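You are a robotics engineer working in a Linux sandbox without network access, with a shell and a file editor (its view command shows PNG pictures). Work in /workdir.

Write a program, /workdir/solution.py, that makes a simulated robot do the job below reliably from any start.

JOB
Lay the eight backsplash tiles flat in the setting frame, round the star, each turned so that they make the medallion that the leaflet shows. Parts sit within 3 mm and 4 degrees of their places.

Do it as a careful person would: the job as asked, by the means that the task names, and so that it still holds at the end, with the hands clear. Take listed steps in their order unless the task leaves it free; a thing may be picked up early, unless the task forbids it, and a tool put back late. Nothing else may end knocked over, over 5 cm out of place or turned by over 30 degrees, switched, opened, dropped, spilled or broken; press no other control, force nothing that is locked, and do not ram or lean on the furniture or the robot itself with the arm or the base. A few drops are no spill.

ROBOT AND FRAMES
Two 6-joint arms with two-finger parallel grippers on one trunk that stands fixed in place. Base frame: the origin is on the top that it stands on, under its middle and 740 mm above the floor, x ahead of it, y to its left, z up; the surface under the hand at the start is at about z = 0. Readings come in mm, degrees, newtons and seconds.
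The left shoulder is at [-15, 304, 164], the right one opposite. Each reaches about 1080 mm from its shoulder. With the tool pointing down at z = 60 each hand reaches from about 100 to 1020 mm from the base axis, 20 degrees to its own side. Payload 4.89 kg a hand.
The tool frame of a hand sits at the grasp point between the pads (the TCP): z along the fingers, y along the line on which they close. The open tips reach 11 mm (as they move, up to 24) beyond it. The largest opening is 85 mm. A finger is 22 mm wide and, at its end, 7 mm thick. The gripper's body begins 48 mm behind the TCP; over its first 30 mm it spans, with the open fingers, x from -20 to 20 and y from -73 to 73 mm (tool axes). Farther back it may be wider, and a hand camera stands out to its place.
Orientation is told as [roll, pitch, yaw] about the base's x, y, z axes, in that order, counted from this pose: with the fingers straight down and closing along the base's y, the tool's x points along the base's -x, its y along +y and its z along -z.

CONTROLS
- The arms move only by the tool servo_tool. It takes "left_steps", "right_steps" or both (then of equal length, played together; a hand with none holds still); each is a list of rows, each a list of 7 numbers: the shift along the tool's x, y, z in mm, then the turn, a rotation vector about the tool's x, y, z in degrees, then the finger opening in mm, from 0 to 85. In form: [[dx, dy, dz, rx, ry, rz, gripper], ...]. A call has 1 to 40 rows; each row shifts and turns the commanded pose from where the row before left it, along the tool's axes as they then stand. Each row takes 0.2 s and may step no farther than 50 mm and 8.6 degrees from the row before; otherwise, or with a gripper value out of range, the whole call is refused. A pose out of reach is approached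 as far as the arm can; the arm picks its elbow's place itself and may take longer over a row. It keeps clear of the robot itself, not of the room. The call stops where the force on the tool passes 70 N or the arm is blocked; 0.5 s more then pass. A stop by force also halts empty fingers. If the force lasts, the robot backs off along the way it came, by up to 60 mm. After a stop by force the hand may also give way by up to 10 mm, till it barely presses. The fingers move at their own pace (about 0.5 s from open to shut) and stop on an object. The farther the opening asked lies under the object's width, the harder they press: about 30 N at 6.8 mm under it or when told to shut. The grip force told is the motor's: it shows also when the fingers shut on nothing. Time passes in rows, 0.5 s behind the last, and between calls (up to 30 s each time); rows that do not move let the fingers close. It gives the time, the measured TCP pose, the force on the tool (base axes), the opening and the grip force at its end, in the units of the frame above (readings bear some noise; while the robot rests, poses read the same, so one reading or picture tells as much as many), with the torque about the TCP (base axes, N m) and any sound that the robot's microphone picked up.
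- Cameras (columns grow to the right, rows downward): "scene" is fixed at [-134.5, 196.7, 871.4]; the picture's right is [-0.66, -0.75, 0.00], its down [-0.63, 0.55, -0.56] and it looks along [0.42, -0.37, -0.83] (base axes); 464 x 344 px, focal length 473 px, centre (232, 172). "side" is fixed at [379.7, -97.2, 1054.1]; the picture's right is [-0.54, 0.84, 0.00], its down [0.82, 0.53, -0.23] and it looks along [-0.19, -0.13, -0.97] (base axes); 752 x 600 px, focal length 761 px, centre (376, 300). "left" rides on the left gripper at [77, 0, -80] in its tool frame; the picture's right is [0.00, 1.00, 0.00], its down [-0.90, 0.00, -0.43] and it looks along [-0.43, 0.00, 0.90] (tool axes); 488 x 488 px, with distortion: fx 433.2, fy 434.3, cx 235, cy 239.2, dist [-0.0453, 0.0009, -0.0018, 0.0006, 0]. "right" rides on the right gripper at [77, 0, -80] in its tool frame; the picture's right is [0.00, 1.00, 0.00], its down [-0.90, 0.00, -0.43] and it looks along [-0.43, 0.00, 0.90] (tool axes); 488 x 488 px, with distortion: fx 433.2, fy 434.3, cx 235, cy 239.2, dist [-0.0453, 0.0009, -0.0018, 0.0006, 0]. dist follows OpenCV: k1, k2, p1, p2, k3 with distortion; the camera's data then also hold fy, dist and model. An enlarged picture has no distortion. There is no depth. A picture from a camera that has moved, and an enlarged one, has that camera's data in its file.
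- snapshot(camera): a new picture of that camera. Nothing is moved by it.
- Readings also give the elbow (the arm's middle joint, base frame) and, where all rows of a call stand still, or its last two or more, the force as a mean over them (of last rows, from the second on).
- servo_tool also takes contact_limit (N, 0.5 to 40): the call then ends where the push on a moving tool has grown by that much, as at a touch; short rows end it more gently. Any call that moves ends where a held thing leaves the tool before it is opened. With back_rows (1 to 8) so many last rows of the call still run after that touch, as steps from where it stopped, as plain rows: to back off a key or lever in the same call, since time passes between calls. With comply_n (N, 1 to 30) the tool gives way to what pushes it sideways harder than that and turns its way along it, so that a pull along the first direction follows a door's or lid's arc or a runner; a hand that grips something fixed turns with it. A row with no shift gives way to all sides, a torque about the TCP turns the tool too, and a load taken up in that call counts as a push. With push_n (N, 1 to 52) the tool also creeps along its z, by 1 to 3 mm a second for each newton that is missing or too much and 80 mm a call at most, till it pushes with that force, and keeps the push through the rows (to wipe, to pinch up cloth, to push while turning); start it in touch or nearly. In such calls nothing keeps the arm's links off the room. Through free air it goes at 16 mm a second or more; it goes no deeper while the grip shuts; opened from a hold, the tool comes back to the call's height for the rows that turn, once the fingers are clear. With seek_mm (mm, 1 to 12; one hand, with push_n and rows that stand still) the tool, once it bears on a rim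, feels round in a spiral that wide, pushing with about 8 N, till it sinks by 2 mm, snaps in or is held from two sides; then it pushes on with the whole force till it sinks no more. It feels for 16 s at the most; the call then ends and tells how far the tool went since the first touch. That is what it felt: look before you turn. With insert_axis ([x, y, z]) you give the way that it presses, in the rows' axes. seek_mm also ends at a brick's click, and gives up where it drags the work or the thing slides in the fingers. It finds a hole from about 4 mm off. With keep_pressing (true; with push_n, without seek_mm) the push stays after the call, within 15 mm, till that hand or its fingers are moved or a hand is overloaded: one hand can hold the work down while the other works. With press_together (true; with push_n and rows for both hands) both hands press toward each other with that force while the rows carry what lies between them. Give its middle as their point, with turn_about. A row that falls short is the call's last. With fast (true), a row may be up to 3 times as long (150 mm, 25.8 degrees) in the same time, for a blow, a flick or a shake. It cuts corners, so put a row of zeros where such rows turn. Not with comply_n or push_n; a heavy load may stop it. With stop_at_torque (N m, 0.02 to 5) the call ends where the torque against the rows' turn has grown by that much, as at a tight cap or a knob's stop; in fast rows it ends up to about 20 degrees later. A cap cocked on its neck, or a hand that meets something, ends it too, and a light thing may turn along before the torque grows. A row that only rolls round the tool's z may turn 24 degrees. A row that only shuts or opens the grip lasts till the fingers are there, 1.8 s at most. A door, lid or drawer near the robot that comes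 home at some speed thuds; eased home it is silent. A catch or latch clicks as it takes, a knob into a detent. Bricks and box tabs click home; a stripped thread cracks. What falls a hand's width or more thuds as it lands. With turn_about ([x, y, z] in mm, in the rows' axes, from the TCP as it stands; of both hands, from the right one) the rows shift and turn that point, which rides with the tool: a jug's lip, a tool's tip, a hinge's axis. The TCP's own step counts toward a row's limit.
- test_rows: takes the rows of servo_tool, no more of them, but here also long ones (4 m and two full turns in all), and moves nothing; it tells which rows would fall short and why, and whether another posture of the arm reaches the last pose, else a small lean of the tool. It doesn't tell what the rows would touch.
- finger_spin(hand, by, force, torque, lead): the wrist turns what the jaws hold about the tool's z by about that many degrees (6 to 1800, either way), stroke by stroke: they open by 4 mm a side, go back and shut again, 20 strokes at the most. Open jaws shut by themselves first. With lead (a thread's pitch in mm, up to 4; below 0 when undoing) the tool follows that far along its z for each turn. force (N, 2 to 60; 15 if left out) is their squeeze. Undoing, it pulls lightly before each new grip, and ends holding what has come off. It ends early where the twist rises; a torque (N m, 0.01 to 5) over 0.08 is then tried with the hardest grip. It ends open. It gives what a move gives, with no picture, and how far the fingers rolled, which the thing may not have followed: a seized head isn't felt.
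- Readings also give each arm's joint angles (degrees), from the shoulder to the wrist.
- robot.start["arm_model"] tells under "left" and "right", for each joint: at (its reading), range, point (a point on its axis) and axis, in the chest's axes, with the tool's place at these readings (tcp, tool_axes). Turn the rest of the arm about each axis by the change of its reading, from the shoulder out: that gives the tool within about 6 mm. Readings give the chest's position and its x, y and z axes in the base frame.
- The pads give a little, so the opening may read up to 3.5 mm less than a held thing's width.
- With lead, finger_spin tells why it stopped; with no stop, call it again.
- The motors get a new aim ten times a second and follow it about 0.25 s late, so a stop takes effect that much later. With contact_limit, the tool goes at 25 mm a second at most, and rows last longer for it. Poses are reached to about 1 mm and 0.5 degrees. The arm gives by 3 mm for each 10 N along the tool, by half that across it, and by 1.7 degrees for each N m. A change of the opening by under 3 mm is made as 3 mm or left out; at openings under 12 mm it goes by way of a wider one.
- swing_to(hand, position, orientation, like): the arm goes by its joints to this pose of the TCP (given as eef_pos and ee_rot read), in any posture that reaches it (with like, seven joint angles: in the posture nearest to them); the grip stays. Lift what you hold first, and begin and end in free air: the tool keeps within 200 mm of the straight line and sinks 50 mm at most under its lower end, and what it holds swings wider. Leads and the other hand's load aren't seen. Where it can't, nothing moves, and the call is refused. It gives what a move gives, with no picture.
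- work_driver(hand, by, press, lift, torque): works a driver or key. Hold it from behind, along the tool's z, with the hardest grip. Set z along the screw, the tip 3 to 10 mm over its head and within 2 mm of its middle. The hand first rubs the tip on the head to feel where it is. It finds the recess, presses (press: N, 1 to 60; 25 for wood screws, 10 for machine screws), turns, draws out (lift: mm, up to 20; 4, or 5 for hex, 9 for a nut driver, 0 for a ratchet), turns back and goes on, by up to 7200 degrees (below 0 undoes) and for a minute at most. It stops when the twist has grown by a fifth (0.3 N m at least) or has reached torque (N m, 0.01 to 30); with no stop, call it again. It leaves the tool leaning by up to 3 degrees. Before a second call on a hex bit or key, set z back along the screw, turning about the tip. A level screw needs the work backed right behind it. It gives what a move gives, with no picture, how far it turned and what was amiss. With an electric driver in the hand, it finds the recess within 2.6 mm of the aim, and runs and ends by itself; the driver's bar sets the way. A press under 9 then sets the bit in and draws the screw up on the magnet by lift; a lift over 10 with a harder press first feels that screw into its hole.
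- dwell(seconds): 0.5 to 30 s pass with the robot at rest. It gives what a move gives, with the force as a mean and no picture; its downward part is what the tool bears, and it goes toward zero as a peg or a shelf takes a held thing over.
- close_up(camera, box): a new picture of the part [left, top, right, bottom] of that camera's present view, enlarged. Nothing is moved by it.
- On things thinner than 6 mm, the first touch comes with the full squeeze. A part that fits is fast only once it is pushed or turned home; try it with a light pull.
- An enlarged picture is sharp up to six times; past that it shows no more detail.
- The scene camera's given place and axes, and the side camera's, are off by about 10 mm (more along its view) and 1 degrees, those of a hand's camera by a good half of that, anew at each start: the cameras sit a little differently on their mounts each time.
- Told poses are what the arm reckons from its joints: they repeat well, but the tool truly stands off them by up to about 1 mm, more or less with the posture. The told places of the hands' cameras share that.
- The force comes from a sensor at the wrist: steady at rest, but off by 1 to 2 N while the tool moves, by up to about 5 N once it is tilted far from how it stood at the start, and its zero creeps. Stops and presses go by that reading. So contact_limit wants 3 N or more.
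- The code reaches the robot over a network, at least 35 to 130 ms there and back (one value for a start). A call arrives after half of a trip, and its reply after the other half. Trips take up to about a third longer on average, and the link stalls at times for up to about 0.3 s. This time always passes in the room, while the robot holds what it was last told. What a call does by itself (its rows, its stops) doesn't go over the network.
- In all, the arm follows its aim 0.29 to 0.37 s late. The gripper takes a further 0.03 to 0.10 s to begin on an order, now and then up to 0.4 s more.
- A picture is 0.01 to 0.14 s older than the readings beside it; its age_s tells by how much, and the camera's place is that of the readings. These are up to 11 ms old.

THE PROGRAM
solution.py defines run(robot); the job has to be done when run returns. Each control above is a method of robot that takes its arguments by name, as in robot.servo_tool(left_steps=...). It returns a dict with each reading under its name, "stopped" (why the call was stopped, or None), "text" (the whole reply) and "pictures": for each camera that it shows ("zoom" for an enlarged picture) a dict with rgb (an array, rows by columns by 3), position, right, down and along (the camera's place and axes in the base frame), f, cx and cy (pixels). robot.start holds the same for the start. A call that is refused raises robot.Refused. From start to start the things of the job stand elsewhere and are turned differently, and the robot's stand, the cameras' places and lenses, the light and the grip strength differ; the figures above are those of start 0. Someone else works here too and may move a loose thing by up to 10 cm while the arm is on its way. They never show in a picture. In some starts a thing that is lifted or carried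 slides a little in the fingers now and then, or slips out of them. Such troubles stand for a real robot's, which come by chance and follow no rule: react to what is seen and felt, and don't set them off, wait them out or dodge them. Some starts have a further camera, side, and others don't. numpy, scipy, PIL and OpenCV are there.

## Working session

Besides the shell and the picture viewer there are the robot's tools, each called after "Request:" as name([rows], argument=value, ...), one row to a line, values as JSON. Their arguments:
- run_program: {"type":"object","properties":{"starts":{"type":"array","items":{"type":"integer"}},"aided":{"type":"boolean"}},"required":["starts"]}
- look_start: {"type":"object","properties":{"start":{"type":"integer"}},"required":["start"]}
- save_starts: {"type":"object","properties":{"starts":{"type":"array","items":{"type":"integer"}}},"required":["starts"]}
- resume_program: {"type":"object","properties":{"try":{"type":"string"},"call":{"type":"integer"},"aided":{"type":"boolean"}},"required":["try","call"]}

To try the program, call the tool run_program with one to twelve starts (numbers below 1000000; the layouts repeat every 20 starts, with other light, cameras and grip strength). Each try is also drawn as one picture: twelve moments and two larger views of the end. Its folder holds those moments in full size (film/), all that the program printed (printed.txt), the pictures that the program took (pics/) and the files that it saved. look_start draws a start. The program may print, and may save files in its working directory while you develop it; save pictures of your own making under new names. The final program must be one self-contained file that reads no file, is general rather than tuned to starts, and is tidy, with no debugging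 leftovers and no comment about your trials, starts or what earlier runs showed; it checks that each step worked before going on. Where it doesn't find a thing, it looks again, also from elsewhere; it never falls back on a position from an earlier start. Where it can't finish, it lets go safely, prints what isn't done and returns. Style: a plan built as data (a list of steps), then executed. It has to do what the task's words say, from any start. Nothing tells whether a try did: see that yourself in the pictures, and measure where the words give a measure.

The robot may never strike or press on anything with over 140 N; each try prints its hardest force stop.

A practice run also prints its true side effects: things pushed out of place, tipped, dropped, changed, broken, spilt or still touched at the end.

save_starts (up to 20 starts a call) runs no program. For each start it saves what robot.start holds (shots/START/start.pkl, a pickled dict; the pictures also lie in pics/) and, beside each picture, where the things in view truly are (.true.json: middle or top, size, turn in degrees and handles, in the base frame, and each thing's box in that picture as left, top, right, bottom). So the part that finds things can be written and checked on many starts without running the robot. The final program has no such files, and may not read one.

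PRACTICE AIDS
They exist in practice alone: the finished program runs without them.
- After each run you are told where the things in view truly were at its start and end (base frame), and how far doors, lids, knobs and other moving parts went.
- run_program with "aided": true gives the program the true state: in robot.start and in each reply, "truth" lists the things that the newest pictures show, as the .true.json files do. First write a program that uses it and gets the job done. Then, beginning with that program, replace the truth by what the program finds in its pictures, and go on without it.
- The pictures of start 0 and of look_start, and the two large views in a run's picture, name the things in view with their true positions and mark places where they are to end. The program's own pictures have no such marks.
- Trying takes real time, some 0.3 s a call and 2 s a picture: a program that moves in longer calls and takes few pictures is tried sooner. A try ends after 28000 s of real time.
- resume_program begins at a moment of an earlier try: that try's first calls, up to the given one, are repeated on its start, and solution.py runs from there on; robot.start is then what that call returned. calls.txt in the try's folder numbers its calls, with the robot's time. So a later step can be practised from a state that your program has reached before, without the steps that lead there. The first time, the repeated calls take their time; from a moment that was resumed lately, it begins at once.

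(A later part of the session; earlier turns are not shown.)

View /workdir/runs/025_start5007/film.png

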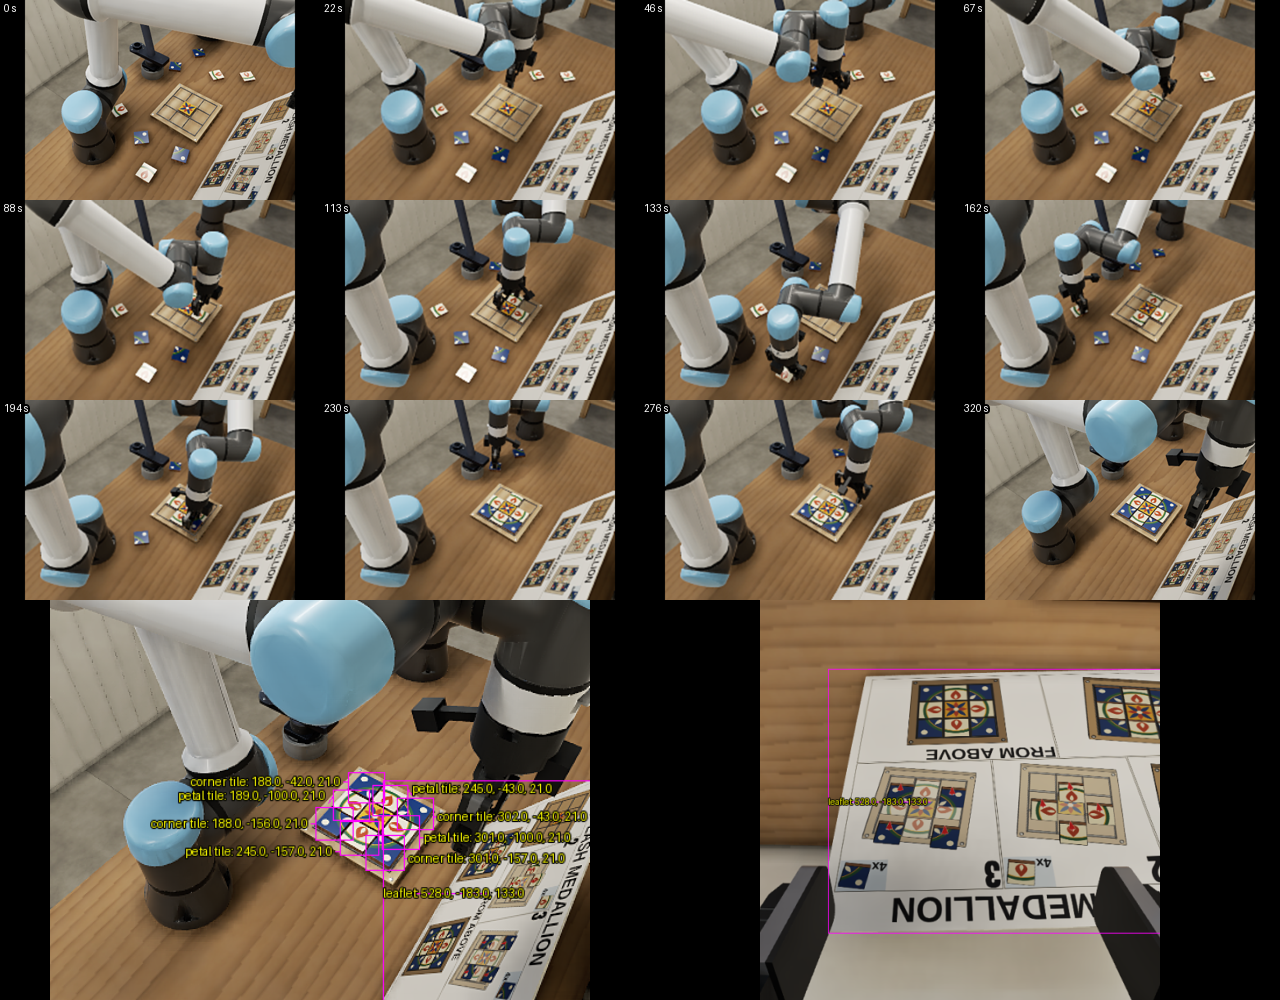

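```bash
cd /workdir && sed -n 345,610p solution.py
```

```text
        scores = cv2.filter2D(votes, -1, stencil, borderType=cv2.BORDER_CONSTANT)
        if scores.max() > best[0]:
            best = scores.max(), flat_pose(*grid[np.unravel_index(scores.argmax(), scores.shape)], yaw)
    return best[1]


# ---------------------------------------------------------------- the arms' shape
# A stance is the tool's (x, y, z, roll, pitch, yaw). A ball is (x, y, z, radius).

SIDE = {"left": 1, "right": -1}
OTHER = {"left": "right", "right": "left"}
DOWN = np.diag([-1.0, 1.0, -1.0])
SHOULDER_Z, UPPER_ARM, FOREARM, SIDEWAYS, WRIST, HAND = 164.0, 425.0, 392.0, 134.0, 100.0, 242.0
FINGER_BALLS = [(0, s * y, z, r) for s in (-1, 1) for y, z, r in ((38, 6, 12), (42, -18, 14))]
HAND_BALLS = np.array(FINGER_BALLS + [(0, s * 50, z, 22) for s in (-1, 1) for z in (-42, -66)]
                      + [(0, 0, -75, 32), (84, 0, -92, 30), (50, 0, -116, 20)]
                      + [(0, 0, z, 42) for z in range(-110, -270, -31)], float)


def tool_pose(stance):
    return pose(stance[:3], turn("xyz", stance[3:]) @ DOWN)


def stance_of(T):
    return np.r_[T[:3, 3], Rotation.from_matrix(T[:3, :3] @ DOWN).as_euler("xyz", degrees=True)]


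def tip_reach(opening):
    """How far the fingertips stand out beyond the tool's point."""
    return float(np.interp(opening, [0, 30, 52, 60, 70, 85], [24.4, 23.8, 21.0, 19.4, 16.8, 11.5]))


def arm_base(hand):
    return np.array([60.0, 420.0 * SIDE[hand], SHOULDER_Z])


def chain(a, b, radius, count):
    """Balls from a to b."""
    centres = np.linspace(a, b, count, axis=-2, dtype=float)
    return np.concatenate([centres, np.full(centres.shape[:-1] + (1,), radius)], -1)


def base_balls(hand):
    x, y, _ = arm_base(hand)
    return np.vstack([[x, y, 5, 76], chain((x, y, 45), (x, y, 175), 60, 6)])


POST_BALLS = np.vstack([chain((0, 0, 10), (0, 0, 40), 48, 2), chain((-90, 0, 95), (30, 0, 95), 32, 6),
                        chain((0, 0, 110), (-172, 0, 840), 19, 30)])


class Posture:
    """Where an arm's parts are at each of several stances, with the elbow up; load is balls in the tool's frame."""

    def __init__(self, hand, stances, load=()):
        stances, on_tool = np.atleast_2d(stances), np.vstack([HAND_BALLS, *load])
        side, base, up = SIDE[hand], arm_base(hand), np.array([0, 0, 1.0])
        R = turn("xyz", stances[:, 3:]) @ DOWN
        wrist = stances[:, :3] - HAND * R[:, :, 2]
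        radius = np.maximum(np.linalg.norm((wrist - base)[:, :2], axis=1), SIDEWAYS + 1)
        azimuth = np.arctan2(wrist[:, 1] - base[1], wrist[:, 0] - base[0]) + side * np.arcsin(SIDEWAYS / radius)
        ahead = np.column_stack([np.cos(azimuth), np.sin(azimuth), 0 * azimuth])
        inward = side * np.cross(ahead, up)
        link = side * np.cross(inward, R[:, :, 2])
        link /= np.linalg.norm(link, axis=1, keepdims=True)
        end = wrist - WRIST * link - SIDEWAYS * inward
        span = np.linalg.norm(end - base, axis=1)
        rise = (np.arctan2(end[:, 2] - base[2], ((end - base) * ahead).sum(1))
                + np.arccos(np.clip((UPPER_ARM ** 2 + span ** 2 - FOREARM ** 2) / (2 * UPPER_ARM * span), -1, 1)))
        elbow = base + UPPER_ARM * (np.cos(rise)[:, None] * ahead + np.sin(rise)[:, None] * up)
        self.azimuth = np.degrees(azimuth)
        self.twist = np.degrees(np.arctan2((link * R[:, :, 1]).sum(1), -(link * R[:, :, 0]).sum(1)))
        self.in_reach = (span > 135) & (span < UPPER_ARM + FOREARM - 12) & (np.abs(self.twist) < 170)
        centres = stances[:, None, :3] + np.einsum("nij,kj->nki", R, on_tool[:, :3])
        radii = np.broadcast_to(on_tool[:, 3:], centres.shape[:2] + (1,))
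        self.hand = np.concatenate([np.concatenate([centres, radii], -1),
                                    chain(wrist + 20 * link, wrist - (WRIST + 10) * link, 42, 5),
                                    chain(end - 20 * inward, end + 100 * inward, 42, 4)], 1)
        self.forearm = np.concatenate([chain(elbow, end, 42, 10), chain(elbow, elbow + 150 * inward, 60, 4)], 1)
        self.upper_arm = np.concatenate([chain(base + 138 * inward, elbow + 138 * inward, 48, 12),
                                         chain(base + 60 * inward, base + 150 * inward, 60, 4)], 1)
        self.balls = np.concatenate([self.hand, self.forearm, self.upper_arm], 1)


def gap(a, b):
    """The least room between two sets of balls, at each stance."""
    a, b = a[..., :, None, :], b[..., None, :, :]
    return (np.sqrt(((a[..., :3] - b[..., :3]) ** 2).sum(-1)) - a[..., 3] - b[..., 3]).min((-1, -2))


def gap_to_leaflet(balls, leaflet):
    """The leaflet's pose lies mid-way along its foot, with x toward its stand."""
    x, y, z = np.moveaxis(apply(inv(leaflet), balls[..., :3]), -1, 0)
    sine, cosine = np.sin(np.radians(SHEET_SLOPE)), np.cos(np.radians(SHEET_SLOPE))
    up_sheet = x * cosine + z * sine
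    front = np.where(up_sheet > SHEET_HEIGHT, np.maximum(z - SHEET_HEIGHT * sine, 0), 0)
    front = np.maximum(front, z * cosine - x * sine)
    return (np.hypot(front, np.maximum(np.abs(y) - SHEET_WIDTH / 2, 0)) - balls[..., 3]).min(-1)


def gap_to_wall(balls, leaflet):
    """The wall behind the table can be no nearer than the back of the leaflet's stand."""
    back = apply(leaflet, np.array([[STAND_DEPTH, side * SHEET_WIDTH / 2, 0] for side in (-1, 1)]))
    return back[:, 0].max() - (balls[..., 0] + balls[..., 3]).max(-1)


def round_base(hand, outward, reach, z, pitch=0.0):
    """The stance with the arm swung outward by that angle and the tool that far ahead of the shoulder."""
    side = SIDE[hand]
    x, y, _ = arm_base(hand) + turn("z", side * outward) @ [reach, -side * SIDEWAYS, 0]
    return np.array([x, y, z, 0, pitch, side * outward])


def unwound(hand, stance):
    """The same stance, with its yaw counted as the wrist has to turn."""
    azimuth = Posture(hand, stance).azimuth[0]
    return np.r_[stance[:5], azimuth + wrap(stance[5] - azimuth)]


def path_through(stances, step, turn_step=8.0):
    """Stances at most one row apart, on straight lines through the given ones; the first is left out."""
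    legs = []
    for a, b in zip(stances, stances[1:]):
        count = int(max(np.linalg.norm((b - a)[:3]) / step, np.abs((b - a)[3:]).sum() / turn_step)) + 1
        legs.append(np.linspace(a, b, count + 1)[1:])
    return np.concatenate(legs)


HIGH_Z = 380.0  # a tool this high passes over the leaflet
HUBS = list(itertools.product((190, 270, 350), range(-500, 300, 130)))
SWING = {hand: [round_base(hand, a, 400, HIGH_Z) for a in range(0, 150, 15)] + [round_base(hand, 150, 460, HIGH_Z)]
         for hand in SIDE}
PARKED_BALLS = {hand: np.vstack([Posture(hand, SWING[hand][-1]).balls[0], base_balls(hand)]) for hand in SIDE}


# ---------------------------------------------------------------- moving

class Trouble(Exception):
    """Something didn't go as meant."""


class Arms:
    """One hand works at a time, while the other arm is swung back out of its way."""

    def __init__(self, robot):
        self.robot, self.reading = robot, robot.start
        self.hand = "right"
        self.opening = dict.fromkeys(SIDE, 85.0)
        self.leaflet = None

    @property
    def stance(self):
        return unwound(self.hand, np.r_[self.reading[f"{self.hand}_eef_pos"], self.reading[f"{self.hand}_ee_rot"]])

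    @property
    def tool(self):
        return tool_pose(self.stance)

    @property
    def width(self):
        return self.reading[f"{self.hand}_gripper_width"]

    def rows(self, path):
        poses = [self.tool] + [tool_pose(stance) for stance in path]
        steps = (inv(a) @ b for a, b in zip(poses, poses[1:]))
        return [[*map(float, T[:3, 3]), *map(float, Rotation.from_matrix(T[:3, :3]).as_rotvec(degrees=True)),
                 float(self.opening[self.hand])] for T in steps]

    def play(self, path, **options):
        """Runs along the path and tells why it stopped short, if it did."""
        rows = self.rows(path)
        for first in range(0, len(rows), 40):
            self.reading = self.robot.servo_tool(**{f"{self.hand}_steps": rows[first:first + 40]}, **options)
            if self.reading["stopped"]:
                return self.reading["stopped"]
        return None

    def follow(self, path):
        leeway = 6 + 0.015 * np.linalg.norm(self.stance[:3] - path[-1][:3])
        stopped = self.play([*path, path[-1]])
        if stopped or np.linalg.norm(self.stance[:3] - path[-1][:3]) > leeway:
            raise Trouble(stopped or "the hand fell short")

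    def line_to(self, T, step):
        return path_through([self.stance, unwound(self.hand, stance_of(T))], step)

    def rise(self, height, step=15):
        self.follow(self.line_to(shifted(self.tool, (0, 0, height)), step))

    def feel_to(self, T, step=3):
        """Goes toward T until it touches something, and tells whether it did."""
        return bool(self.play(self.line_to(T, step), contact_limit=4))

    def set_fingers(self, opening):
        self.opening[self.hand] = opening
        self.play([self.stance])

    def swing(self, stances):
        self.follow(path_through([self.stance, *stances], 45))

    def make_room(self):
        """From wherever the hands start: both go up, the left arm swings back and the right stands ready."""
        for hand in SIDE:
            self.hand = hand
            self.rise(max(0.0, HIGH_Z - self.stance[2]), 40)
        self.hand = "left"
        self.swing([stance for stance in SWING["left"] if stance[5] >= Posture("left", self.stance).azimuth[0]])
        self.hand = "right"
        self.swing([stance for stance in SWING["right"][::-1]
                    if stance[5] >= min(0.0, Posture("right", self.stance).azimuth[0])])

    def use(self, hand):
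        if hand != self.hand:
            self.go(SWING[self.hand][0])
            self.swing(SWING[self.hand][1:])
            self.hand = hand
            self.swing(SWING[hand][-2::-1])

    def room(self, hand, stances, load=()):
        """By how much the arm keeps more than its due distance from everything, at each stance."""
        p = Posture(hand, stances, load)
        spare = [gap(p.hand, p.upper_arm) - 45, gap(p.hand, base_balls(hand)) - 30, gap(p.balls, POST_BALLS) - 6,
                 gap(p.balls, PARKED_BALLS[OTHER[hand]]) - 22, np.where(p.in_reach, np.inf, -np.inf),
                 (p.hand[..., 2] - p.hand[..., 3])[:, len(FINGER_BALLS):len(HAND_BALLS)].min(1) - FACE_Z]
        if self.leaflet is not None:
            berth = np.interp(p.balls[..., 2:3], [40, 200], [12, 42])  # only the fingers may come close
            balls = p.balls + berth * [0, 0, 0, 1]
            spare += [gap_to_leaflet(balls, self.leaflet), gap_to_wall(balls, self.leaflet)]
        return np.min(spare, axis=0)

    def route(self, start, goal, vias, step=40, cost=len, load=()):
        """The cheapest clear path between two stances by way of up to two of the vias, or None."""
        def room(stances):
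            return self.room(self.hand, stances, load)

        start, goal = unwound(self.hand, start), unwound(self.hand, goal)
        least = min(0.0, *(room([start, goal]) - 1))
        z = max(start[2], goal[2])
        vias = [via for via in vias if room([np.r_[via, z, end[3:]] for end in (start, goal)]).max() > 0]
        paths = []
        for stops in itertools.chain(*(itertools.permutations(vias, count) for count in range(3))):
            for turned in range(len(stops) + 1):
                middle = [np.r_[via, z, (goal if i >= turned else start)[3:]] for i, via in enumerate(stops)]
                paths.append(path_through([start, *middle, goal], step))
        return next((path for path in sorted(paths, key=cost)[:300] if room(path).min() >= least), None)

    def way_to(self, goal):
        direct = self.route(self.stance, goal, [])
        return direct if direct is not None else self.route(self.stance, goal, HUBS)

    def passes(self, *paths):
        """Whether the robot itself finds these paths, one after the other, within reach."""
        stride = sum(map(len, paths)) // (40 - len(paths)) + 1
        rows = self.rows([stance for path in paths for stance in path[::-stride][::-1]])
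        verdict = self.robot.test_rows(**{f"{self.hand}_steps": rows})["text"]
        return "every row is in reach" in verdict

    def try_go(self, goal):
        path = self.way_to(goal) if self.room(self.hand, goal)[0] >= 0 else None
        if path is None or not self.passes(path):
            return False
        self.follow(path)
        return True

    def go(self, goal):
        if not self.try_go(goal):
```

```bash
cd /workdir && sed -n 610,875p solution.py
```

```text
        if not self.try_go(goal):
            raise Trouble("no clear way for the hand")


# ---------------------------------------------------------------- the job

TABLE_BOX = (-50, -720, 680, 500)
SEARCH_PLACES = ([(130, y) for y in (-250, -80, 90, 260)] + [(330, y) for y in (280, 90, -100, -290)]
                 + [(440, -470), (220, -500)])
CAMERA_IN_TOOL, CAMERA_PITCH = np.array([77.0, 0, -80]), 25.4
LOOK_RISE = 45.0     # the hand looks at a tile from this far above its grip
SQUEEZE = 44.0       # the opening asked for while a tile is held
PRESSING = 20.0      # the opening with which the fingertips press on a tile's face
LEANS = (0, 15, -15, 25, -25, 35, 45)
SLIDES = (0, 10, -10, 20, -20)
OUTLINE = np.array([(x, y, 0) for x in (-1, -0.5, 0, 0.5, 1) for y in (-1, -0.5, 0, 0.5, 1)]) * TILE / 2
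UNDERSIDE = np.array([(x * TILE / 2, y * TILE / 2, -THICK) for x in (-1, 1) for y in (-1, 1)])


def looking_at(point, distance, yaw, slant=0.0):
    """The stance whose camera sees the point from that far, slanted by that angle off the plumb line."""
    R = turn("xyz", (0, CAMERA_PITCH + slant, yaw)) @ DOWN
    camera = np.asarray(point) + turn("yz", (slant, yaw)) @ [0, 0, distance]
    return stance_of(pose(camera - R @ CAMERA_IN_TOOL, R))


def grip_pose(yaw, lean, depth, slide, opening=TILE):
    """The tool's pose on a tile's face, with the fingers' lowest edge that far below it."""
    R = turn("y", lean) @ DOWN
    tip = np.array([slide - 6 * np.sign(lean), 0, 11 * abs(np.sin(np.radians(lean))) - depth])
    return flat_pose(0, 0, 0, yaw) @ pose(tip - tip_reach(opening) * R[:, 2], R)


@dataclass(eq=False)
class Move:
    """One way to bring a tile to a goal: to a pocket, or else to where it is easier to take."""
    hand: str
    tile: Tile
    grip: np.ndarray
    opening: float
    cost: float
    goal: np.ndarray = None
    pocket: tuple = None

    @property
    def grasp(self):
        return self.tile.pose @ self.grip

    @property
    def drags(self):
        return self.opening == PRESSING


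def cheapest(moves, count):
    return sorted(moves, key=lambda move: move.cost)[:count]


class Job:
    def __init__(self, robot):
        self.robot, self.arms = robot, Arms(robot)
        self.mounts, self.stars = {}, {}   # for each hand: its camera's mount, and the star as it measures it
        self.loose, self.laid = [], set()  # the tiles yet to be laid; the pockets that are filled
        self.tried = []                    # the moves begun so far

    # ------------------------------------------------------------ what is where

    def star(self, hand=None):
        return self.stars.get(hand or self.arms.hand, next(iter(self.stars.values())))

    def pocket_pose(self, pocket, hand=None):
        kind, quarter = pocket
        return self.star(hand) @ flat_pose(0, 0, 0, 90 * quarter) @ pose(POCKET_OF[kind])

    def open_pockets(self, kind):
        return [(kind, quarter) for quarter in range(4) if (kind, quarter) not in self.laid]

    def off_frame(self, points):
        """How far points lie outside the frame's edge."""
        return np.abs(apply(inv(self.star()), points)[..., :2]).max(-1) - FRAME_HALF

    def heights(self, points, but=None):
        """The height of whatever lies at the points, leaving out one tile."""
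        outside = self.off_frame(points)
        top = np.select([outside < 1.5 * PITCH + 3 - FRAME_HALF, outside < 1], [RIB_Z, FLOOR_Z], 0.0)
        faces = [self.star(), *map(self.pocket_pose, self.laid), *(t.pose for t in self.loose if t is not but)]
        for face in faces:
            level = face[2, 3] - (points[:, :2] - face[:2, 3]) @ face[:2, 2] / face[2, 2]
            local = apply(inv(face), np.column_stack([points[:, :2], level]))
            top = np.where(np.abs(local[:, :2]).max(1) < TILE / 2 + 1, np.maximum(top, level), top)
        return top

    def carry_z(self, but):
        """The height of a carried tile's face: low, but clear of everything on the table."""
        tops = [t.pose[2, 3] + t.sag for t in self.loose if t is not but]
        return max([FACE_Z] + tops) + THICK + 9

    def seat_of(self, tile):
        """The pocket in which a tile lies flat and rightly turned, or None."""
        for pocket in ((tile.kind, quarter) for quarter in range(4)):
            offset = inv(self.pocket_pose(pocket)) @ tile.pose
            if (np.hypot(*offset[:2, 3]) < 3 and -4 < offset[2, 3] < 1.6
                    and abs(yaw_of(offset)) < 4 and tilt_of(offset) < 3):
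                return pocket
        return None

    def note(self, tile):
        """Puts a tile on the map, in place of what was thought to lie there."""
        self.loose = [t for t in self.loose if apart(t.pose, tile.pose) > (40 if t.kind == tile.kind else 12)]
        if tile.exact and self.seat_of(tile):
            self.laid.add(self.seat_of(tile))
        else:
            self.loose.append(tile)

    def forget(self, tile):
        self.loose = [t for t in self.loose if t is not tile]

    # ------------------------------------------------------------ looking

    def view(self):
        hand = self.arms.hand
        return View(self.robot.snapshot(camera=hand)["pictures"][hand], self.mounts.get(hand, np.eye(4)))

    def scan(self, view):
        """Notes the loose tiles that a picture shows, on the table and on the frame."""
        on_frame = find_tiles(view, RIB_Z + THICK, box_round(self.star(), 140))
        on_table = find_tiles(view, THICK, TABLE_BOX)
        tiles = [t for t in on_frame if self.off_frame(t.pose[:3, 3]) < 10]
        tiles += [t for t in on_table
                  if self.off_frame(t.pose[:3, 3]) > 0 and all(apart(t.pose, u.pose) > 30 for u in tiles)]
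        for tile in tiles:
            known = [Tile(p[0], self.pocket_pose(p), exact=True) for p in self.laid] + self.loose
            known = [t for t in known if t.kind == tile.kind and (t.exact or t.support > tile.support + 0.1)
                     and apart(t.pose, tile.pose) < 8 and abs(wrap(yaw_of(t.pose) - yaw_of(tile.pose))) < 8]
            if not known and gap_to_leaflet(np.r_[tile.pose[:2, 3], 0, 0][None], self.arms.leaflet) > 10:
                self.note(tile)

    def measure(self, view, tile):
        """The tile's exact pose from close by, or None if the picture doesn't show it there."""
        found = fit_tile(view, tile.kind, tile.pose, level=False)
        if found.support < 0.75:
            fits = [fit_tile(view, tile.kind, match.pose, level=False) for z in tile.pose[2, 3] + [0, -10, 10]
                    for match in match_tiles(view, [tile.kind], z, box_round(tile.pose, 25))[:1]]
            found = max([found, *fits], key=lambda fit: fit.support)
        if found.support < 0.55:
            return None
        if abs(found.pose[2, 3] - THICK) < 3 and tilt_of(found.pose) < 5:
            found = fit_tile(view, tile.kind, flat_pose(*found.pose[:2, 3], THICK, yaw_of(found.pose)))
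        found.exact = True
        return found

    def views_of(self, point, distance, count):
        """Up to that many pictures of a point, each from another side, so that glare falls elsewhere."""
        now = self.arms.stance[5]
        for slant, offset in ((0, 0), (20, 60), (20, -60), (20, 0), (20, 120), (20, -120), (0, 90), (0, -90), (0, 180),
                              (20, 180), *((40, offset) for offset in range(-150, 181, 30))):
            if count and self.arms.try_go(looking_at(point, distance, now + offset, slant)):
                count -= 1
                yield self.view()

    def survey(self):
        """Finds the leaflet and the frame from above, then the tiles."""
        self.arms.make_room()
        views, stars = [], []
        for x, y, slant in [(x, y, slant) for x, slant in ((300, 0), (380, -12), (220, 12)) for y in (-430, -130, 170)]:
            if self.arms.try_go(looking_at((x, y, 0), 500, 0, slant)):
                views.append(self.view())
                stars += find_tiles(views[-1], FACE_Z, TABLE_BOX, ["star"])
            if y > 0:
                self.arms.leaflet = find_leaflet(views)
                if self.arms.leaflet is not None and stars:
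                    break
        else:
            raise Trouble("the frame or the leaflet isn't to be seen")
        self.calibrate(max(stars, key=lambda star: star.support).pose)
        for view in views:
            view.camera = view.told @ self.mounts[self.arms.hand]
        leaflet = find_leaflet(views)
        self.arms.leaflet = self.arms.leaflet if leaflet is None else leaflet
        for view in views:
            self.scan(view)

    def calibrate(self, star):
        """Measures the working hand's camera, and the frame with it, by looking at the star from all round."""
        x, y, _ = star[:3, 3]
        ahead = Posture(self.arms.hand, np.r_[x, y, 70, 0, 0, 0]).azimuth[0]
        views, stars = [], []
        for z, twist, shift in ((170, -30, 30), (70, -135, 0), (70, -45, 0), (70, 45, 0), (70, 135, 0), (170, 60, -30),
                                (120, 0, 0), (120, -90, 0), (120, 90, 0)):
            if len(views) < 6 and self.arms.try_go(np.r_[x, y + shift, z, 0, 0, ahead + twist]):
                view = self.view()
                for match in match_tiles(view, ["star"], FACE_Z, box_round(star, 25))[:1]:
                    yaw = yaw_of(star) + wrap(4 * (yaw_of(match.pose) - yaw_of(star))) / 4
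                    found = fit_tile(view, "star", flat_pose(*match.pose[:3, 3], yaw), level=False)
                    if found.support > 0.55:
                        views.append(view)
                        stars.append(found)
        mount, star, misfit = fit_mount(views, stars) if len(views) >= 4 else (None, None, np.inf)
        if misfit > 1.5:
            raise Trouble("the hand's camera couldn't be measured")
        self.mounts[self.arms.hand], self.stars[self.arms.hand] = mount, star

    def use(self, hand):
        self.arms.use(hand)
        if hand not in self.mounts:
            self.calibrate(self.star())

    def missing(self, kind):
        return len(self.open_pockets(kind)) - sum(tile.kind == kind for tile in self.loose)

    def search(self, kind, near=None):
        """Looks for tiles of a kind that aren't on the map: near a place first, then all over with either hand."""
        places = list(SEARCH_PLACES)
        rounds = [(hand, places) for hand in (self.arms.hand, OTHER[self.arms.hand])]
        if near is not None:
            places.sort(key=lambda place: np.linalg.norm(place - near[:2, 3]))
            rounds.insert(0, (self.arms.hand, [near[:2, 3]]))
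        for hand, places in rounds:
            self.use(hand)
            for x, y in places:
                for view in self.views_of((x, y, 0), 340, 3):
                    self.scan(view)
                    if self.missing(kind) <= 0:
                        return

    # ------------------------------------------------------------ choosing

    def finger_room(self, tile, grip, opening, margin=1.0):
        """Whether the fingers can come down beside a tile."""
        points = np.array([(x, side * y, tip_reach(TILE)) for x in np.linspace(-11 - margin, 11 + margin, 5)
                           for side in (-1, 1) for y in np.linspace(TILE / 2 + 1, opening / 2 + 7 + margin, 4)])
        points = apply(tile.pose @ grip, points)
        return (points[:, 2] - self.heights(points, but=tile)).min() > 0.5

    def room_at(self, hand, tool):
        return self.arms.room(hand, [stance_of(shifted(tool, (0, 0, rise))) for rise in (0, LOOK_RISE)]).min()

    def effort(self, hand, tool):
        """What speaks against bringing a hand to that pose: little room, a change of hands, earlier attempts."""
        room = self.room_at(hand, tool)
        repeats = sum(apart(tool, m.grasp) < 6 and angle_between(tool, m.grasp) < 8 for m in self.tried)
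        return 3 * max(0, 12 - room) + 40 * (hand != self.arms.hand) + 35 * repeats if room >= 0 else np.inf

    def grips(self, hand, tile, leans=(0,), slides=(0, 8, -8)):
        """The ways in which a hand can take a tile."""
        for lean, yaw, slide in itertools.product(leans, range(0, 360, 90), slides):
            depths = (9.5,) if lean else (9.5, 6.5, 3.5)
            for depth, (opening, margin) in itertools.product(depths, ((64.0, 4), (58.0, 4), (58.0, 1))):
                grip = grip_pose(yaw, lean, depth, slide)
                if self.finger_room(tile, grip, opening, margin):
                    meets_star = tile.kind == "petal" and yaw % 180 == 0 and not lean
                    cost = (abs(lean) + abs(slide) + 5 * (9.5 - depth) + (64 - opening) + 5 * (4 - margin)
                            + 15 * meets_star + self.effort(hand, tile.pose @ grip))
                    if cost < np.inf:
                        yield Move(hand, tile, grip, opening, cost)
                    break

    def free_pockets(self, kind, but):
        """The open pockets that no stray tile lies on or close to."""
        return [pocket for pocket in self.open_pockets(kind)
                if self.heights(apply(self.pocket_pose(pocket), OUTLINE * 0.95), but).max() <= RIB_Z
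                and self.heights(apply(self.pocket_pose(pocket), OUTLINE * 1.4), but).max() < FACE_Z + 2]

    def layings(self, tile, but):
        """The ways to take a tile straight to a pocket."""
        pockets = self.free_pockets(tile.kind, but)
        for hand in SIDE:
```

```bash
cd /workdir && for d in $(ls -d runs/*start301? runs/*start400? runs/*start5007 2>/dev/null); do echo "== $d"; cat $d/printed.txt 2>/dev/null | cut -c1-140; done; md5sum solution.py; grep -nE "open\(|pickle|truth|imwrite|DEV" solution.py
```

```text
== runs/023_start3010
All eight tiles lie in their pockets, and the hands are clear.
== runs/023_start3011
Looking again: stopped in row 5 (right hand): the held thing left the tool; the commanded pose is now the measured one.
All eight tiles lie in their pockets, and the hands are clear.
== runs/023_start3012
Looking again: stopped in row 10 (right hand): the held thing left the tool; the commanded pose is now the measured one.
All eight tiles lie in their pockets, and the hands are clear.
== runs/023_start3013
All eight tiles lie in their pockets, and the hands are clear.
== runs/023_start3014
Looking again: the tile isn't where it was seen.
All eight tiles lie in their pockets, and the hands are clear.
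== runs/023_start3015
All eight tiles lie in their pockets, and the hands are clear.
== runs/023_start3016
Looking again: stopped in row 5 (left hand): the held thing left the tool; the commanded pose is now the measured one.
Looking again: stopped in row 6 (right hand): the held thing left the tool; the commanded pose is now the measured one.
All eight tiles lie in their pockets, and the hands are clear.
== runs/023_start3017
Looking again: the tile isn't where it was seen.
All eight tiles lie in their pockets, and the hands are clear.
== runs/023_start3018
Looking again: the tile isn't where it was seen.
All eight tiles lie in their pockets, and the hands are clear.
== runs/023_start3019
All eight tiles lie in their pockets, and the hands are clear.
== runs/024_start4000
All eight tiles lie in their pockets, and the hands are clear.
== runs/024_start4001
All eight tiles lie in their pockets, and the hands are clear.
== runs/024_start4002
Looking again: stopped in row 8 (right hand): the held thing left the tool; the commanded pose is now the measured one.
Looking again: stopped in row 5 (right hand): the held thing left the tool; the commanded pose is now the measured one.
Looking again: stopped in row 7 (left hand): the held thing left the tool; the commanded pose is now the measured one.
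All eight tiles lie in their pockets, and the hands are clear.
== runs/024_start4003
All eight tiles lie in their pockets, and the hands are clear.
== runs/024_start4004
All eight tiles lie in their pockets, and the hands are clear.
== runs/024_start4005
Looking again: the tile isn't where it was seen.
All eight tiles lie in their pockets, and the hands are clear.
== runs/024_start4006
Looking again: the fingers didn't get down beside the tile.
Looking again: stopped in row 8 (right hand): the held thing left the tool; the commanded pose is now the measured one.
All eight tiles lie in their pockets, and the hands are clear.
== runs/024_start4008
All eight tiles lie in their pockets, and the hands are clear.
== runs/024_start4009
Looking again: stopped in row 5 (left hand): the held thing left the tool; the commanded pose is now the measured one.
Looking again: stopped in row 7 (left hand): the held thing left the tool; the commanded pose is now the measured one.
Looking again: the fingers didn't close on the tile.
All eight tiles lie in their pockets, and the hands are clear.
== runs/025_start5007
Looking again: stopped in row 24 (left hand): the held thing left the tool; the commanded pose is now the measured one.
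Looking again: the tile isn't where it was seen.
All eight tiles lie in their pockets, and the hands are clear.
7771fa72d091a15951e0a0f7fdb88ede  solution.py
```

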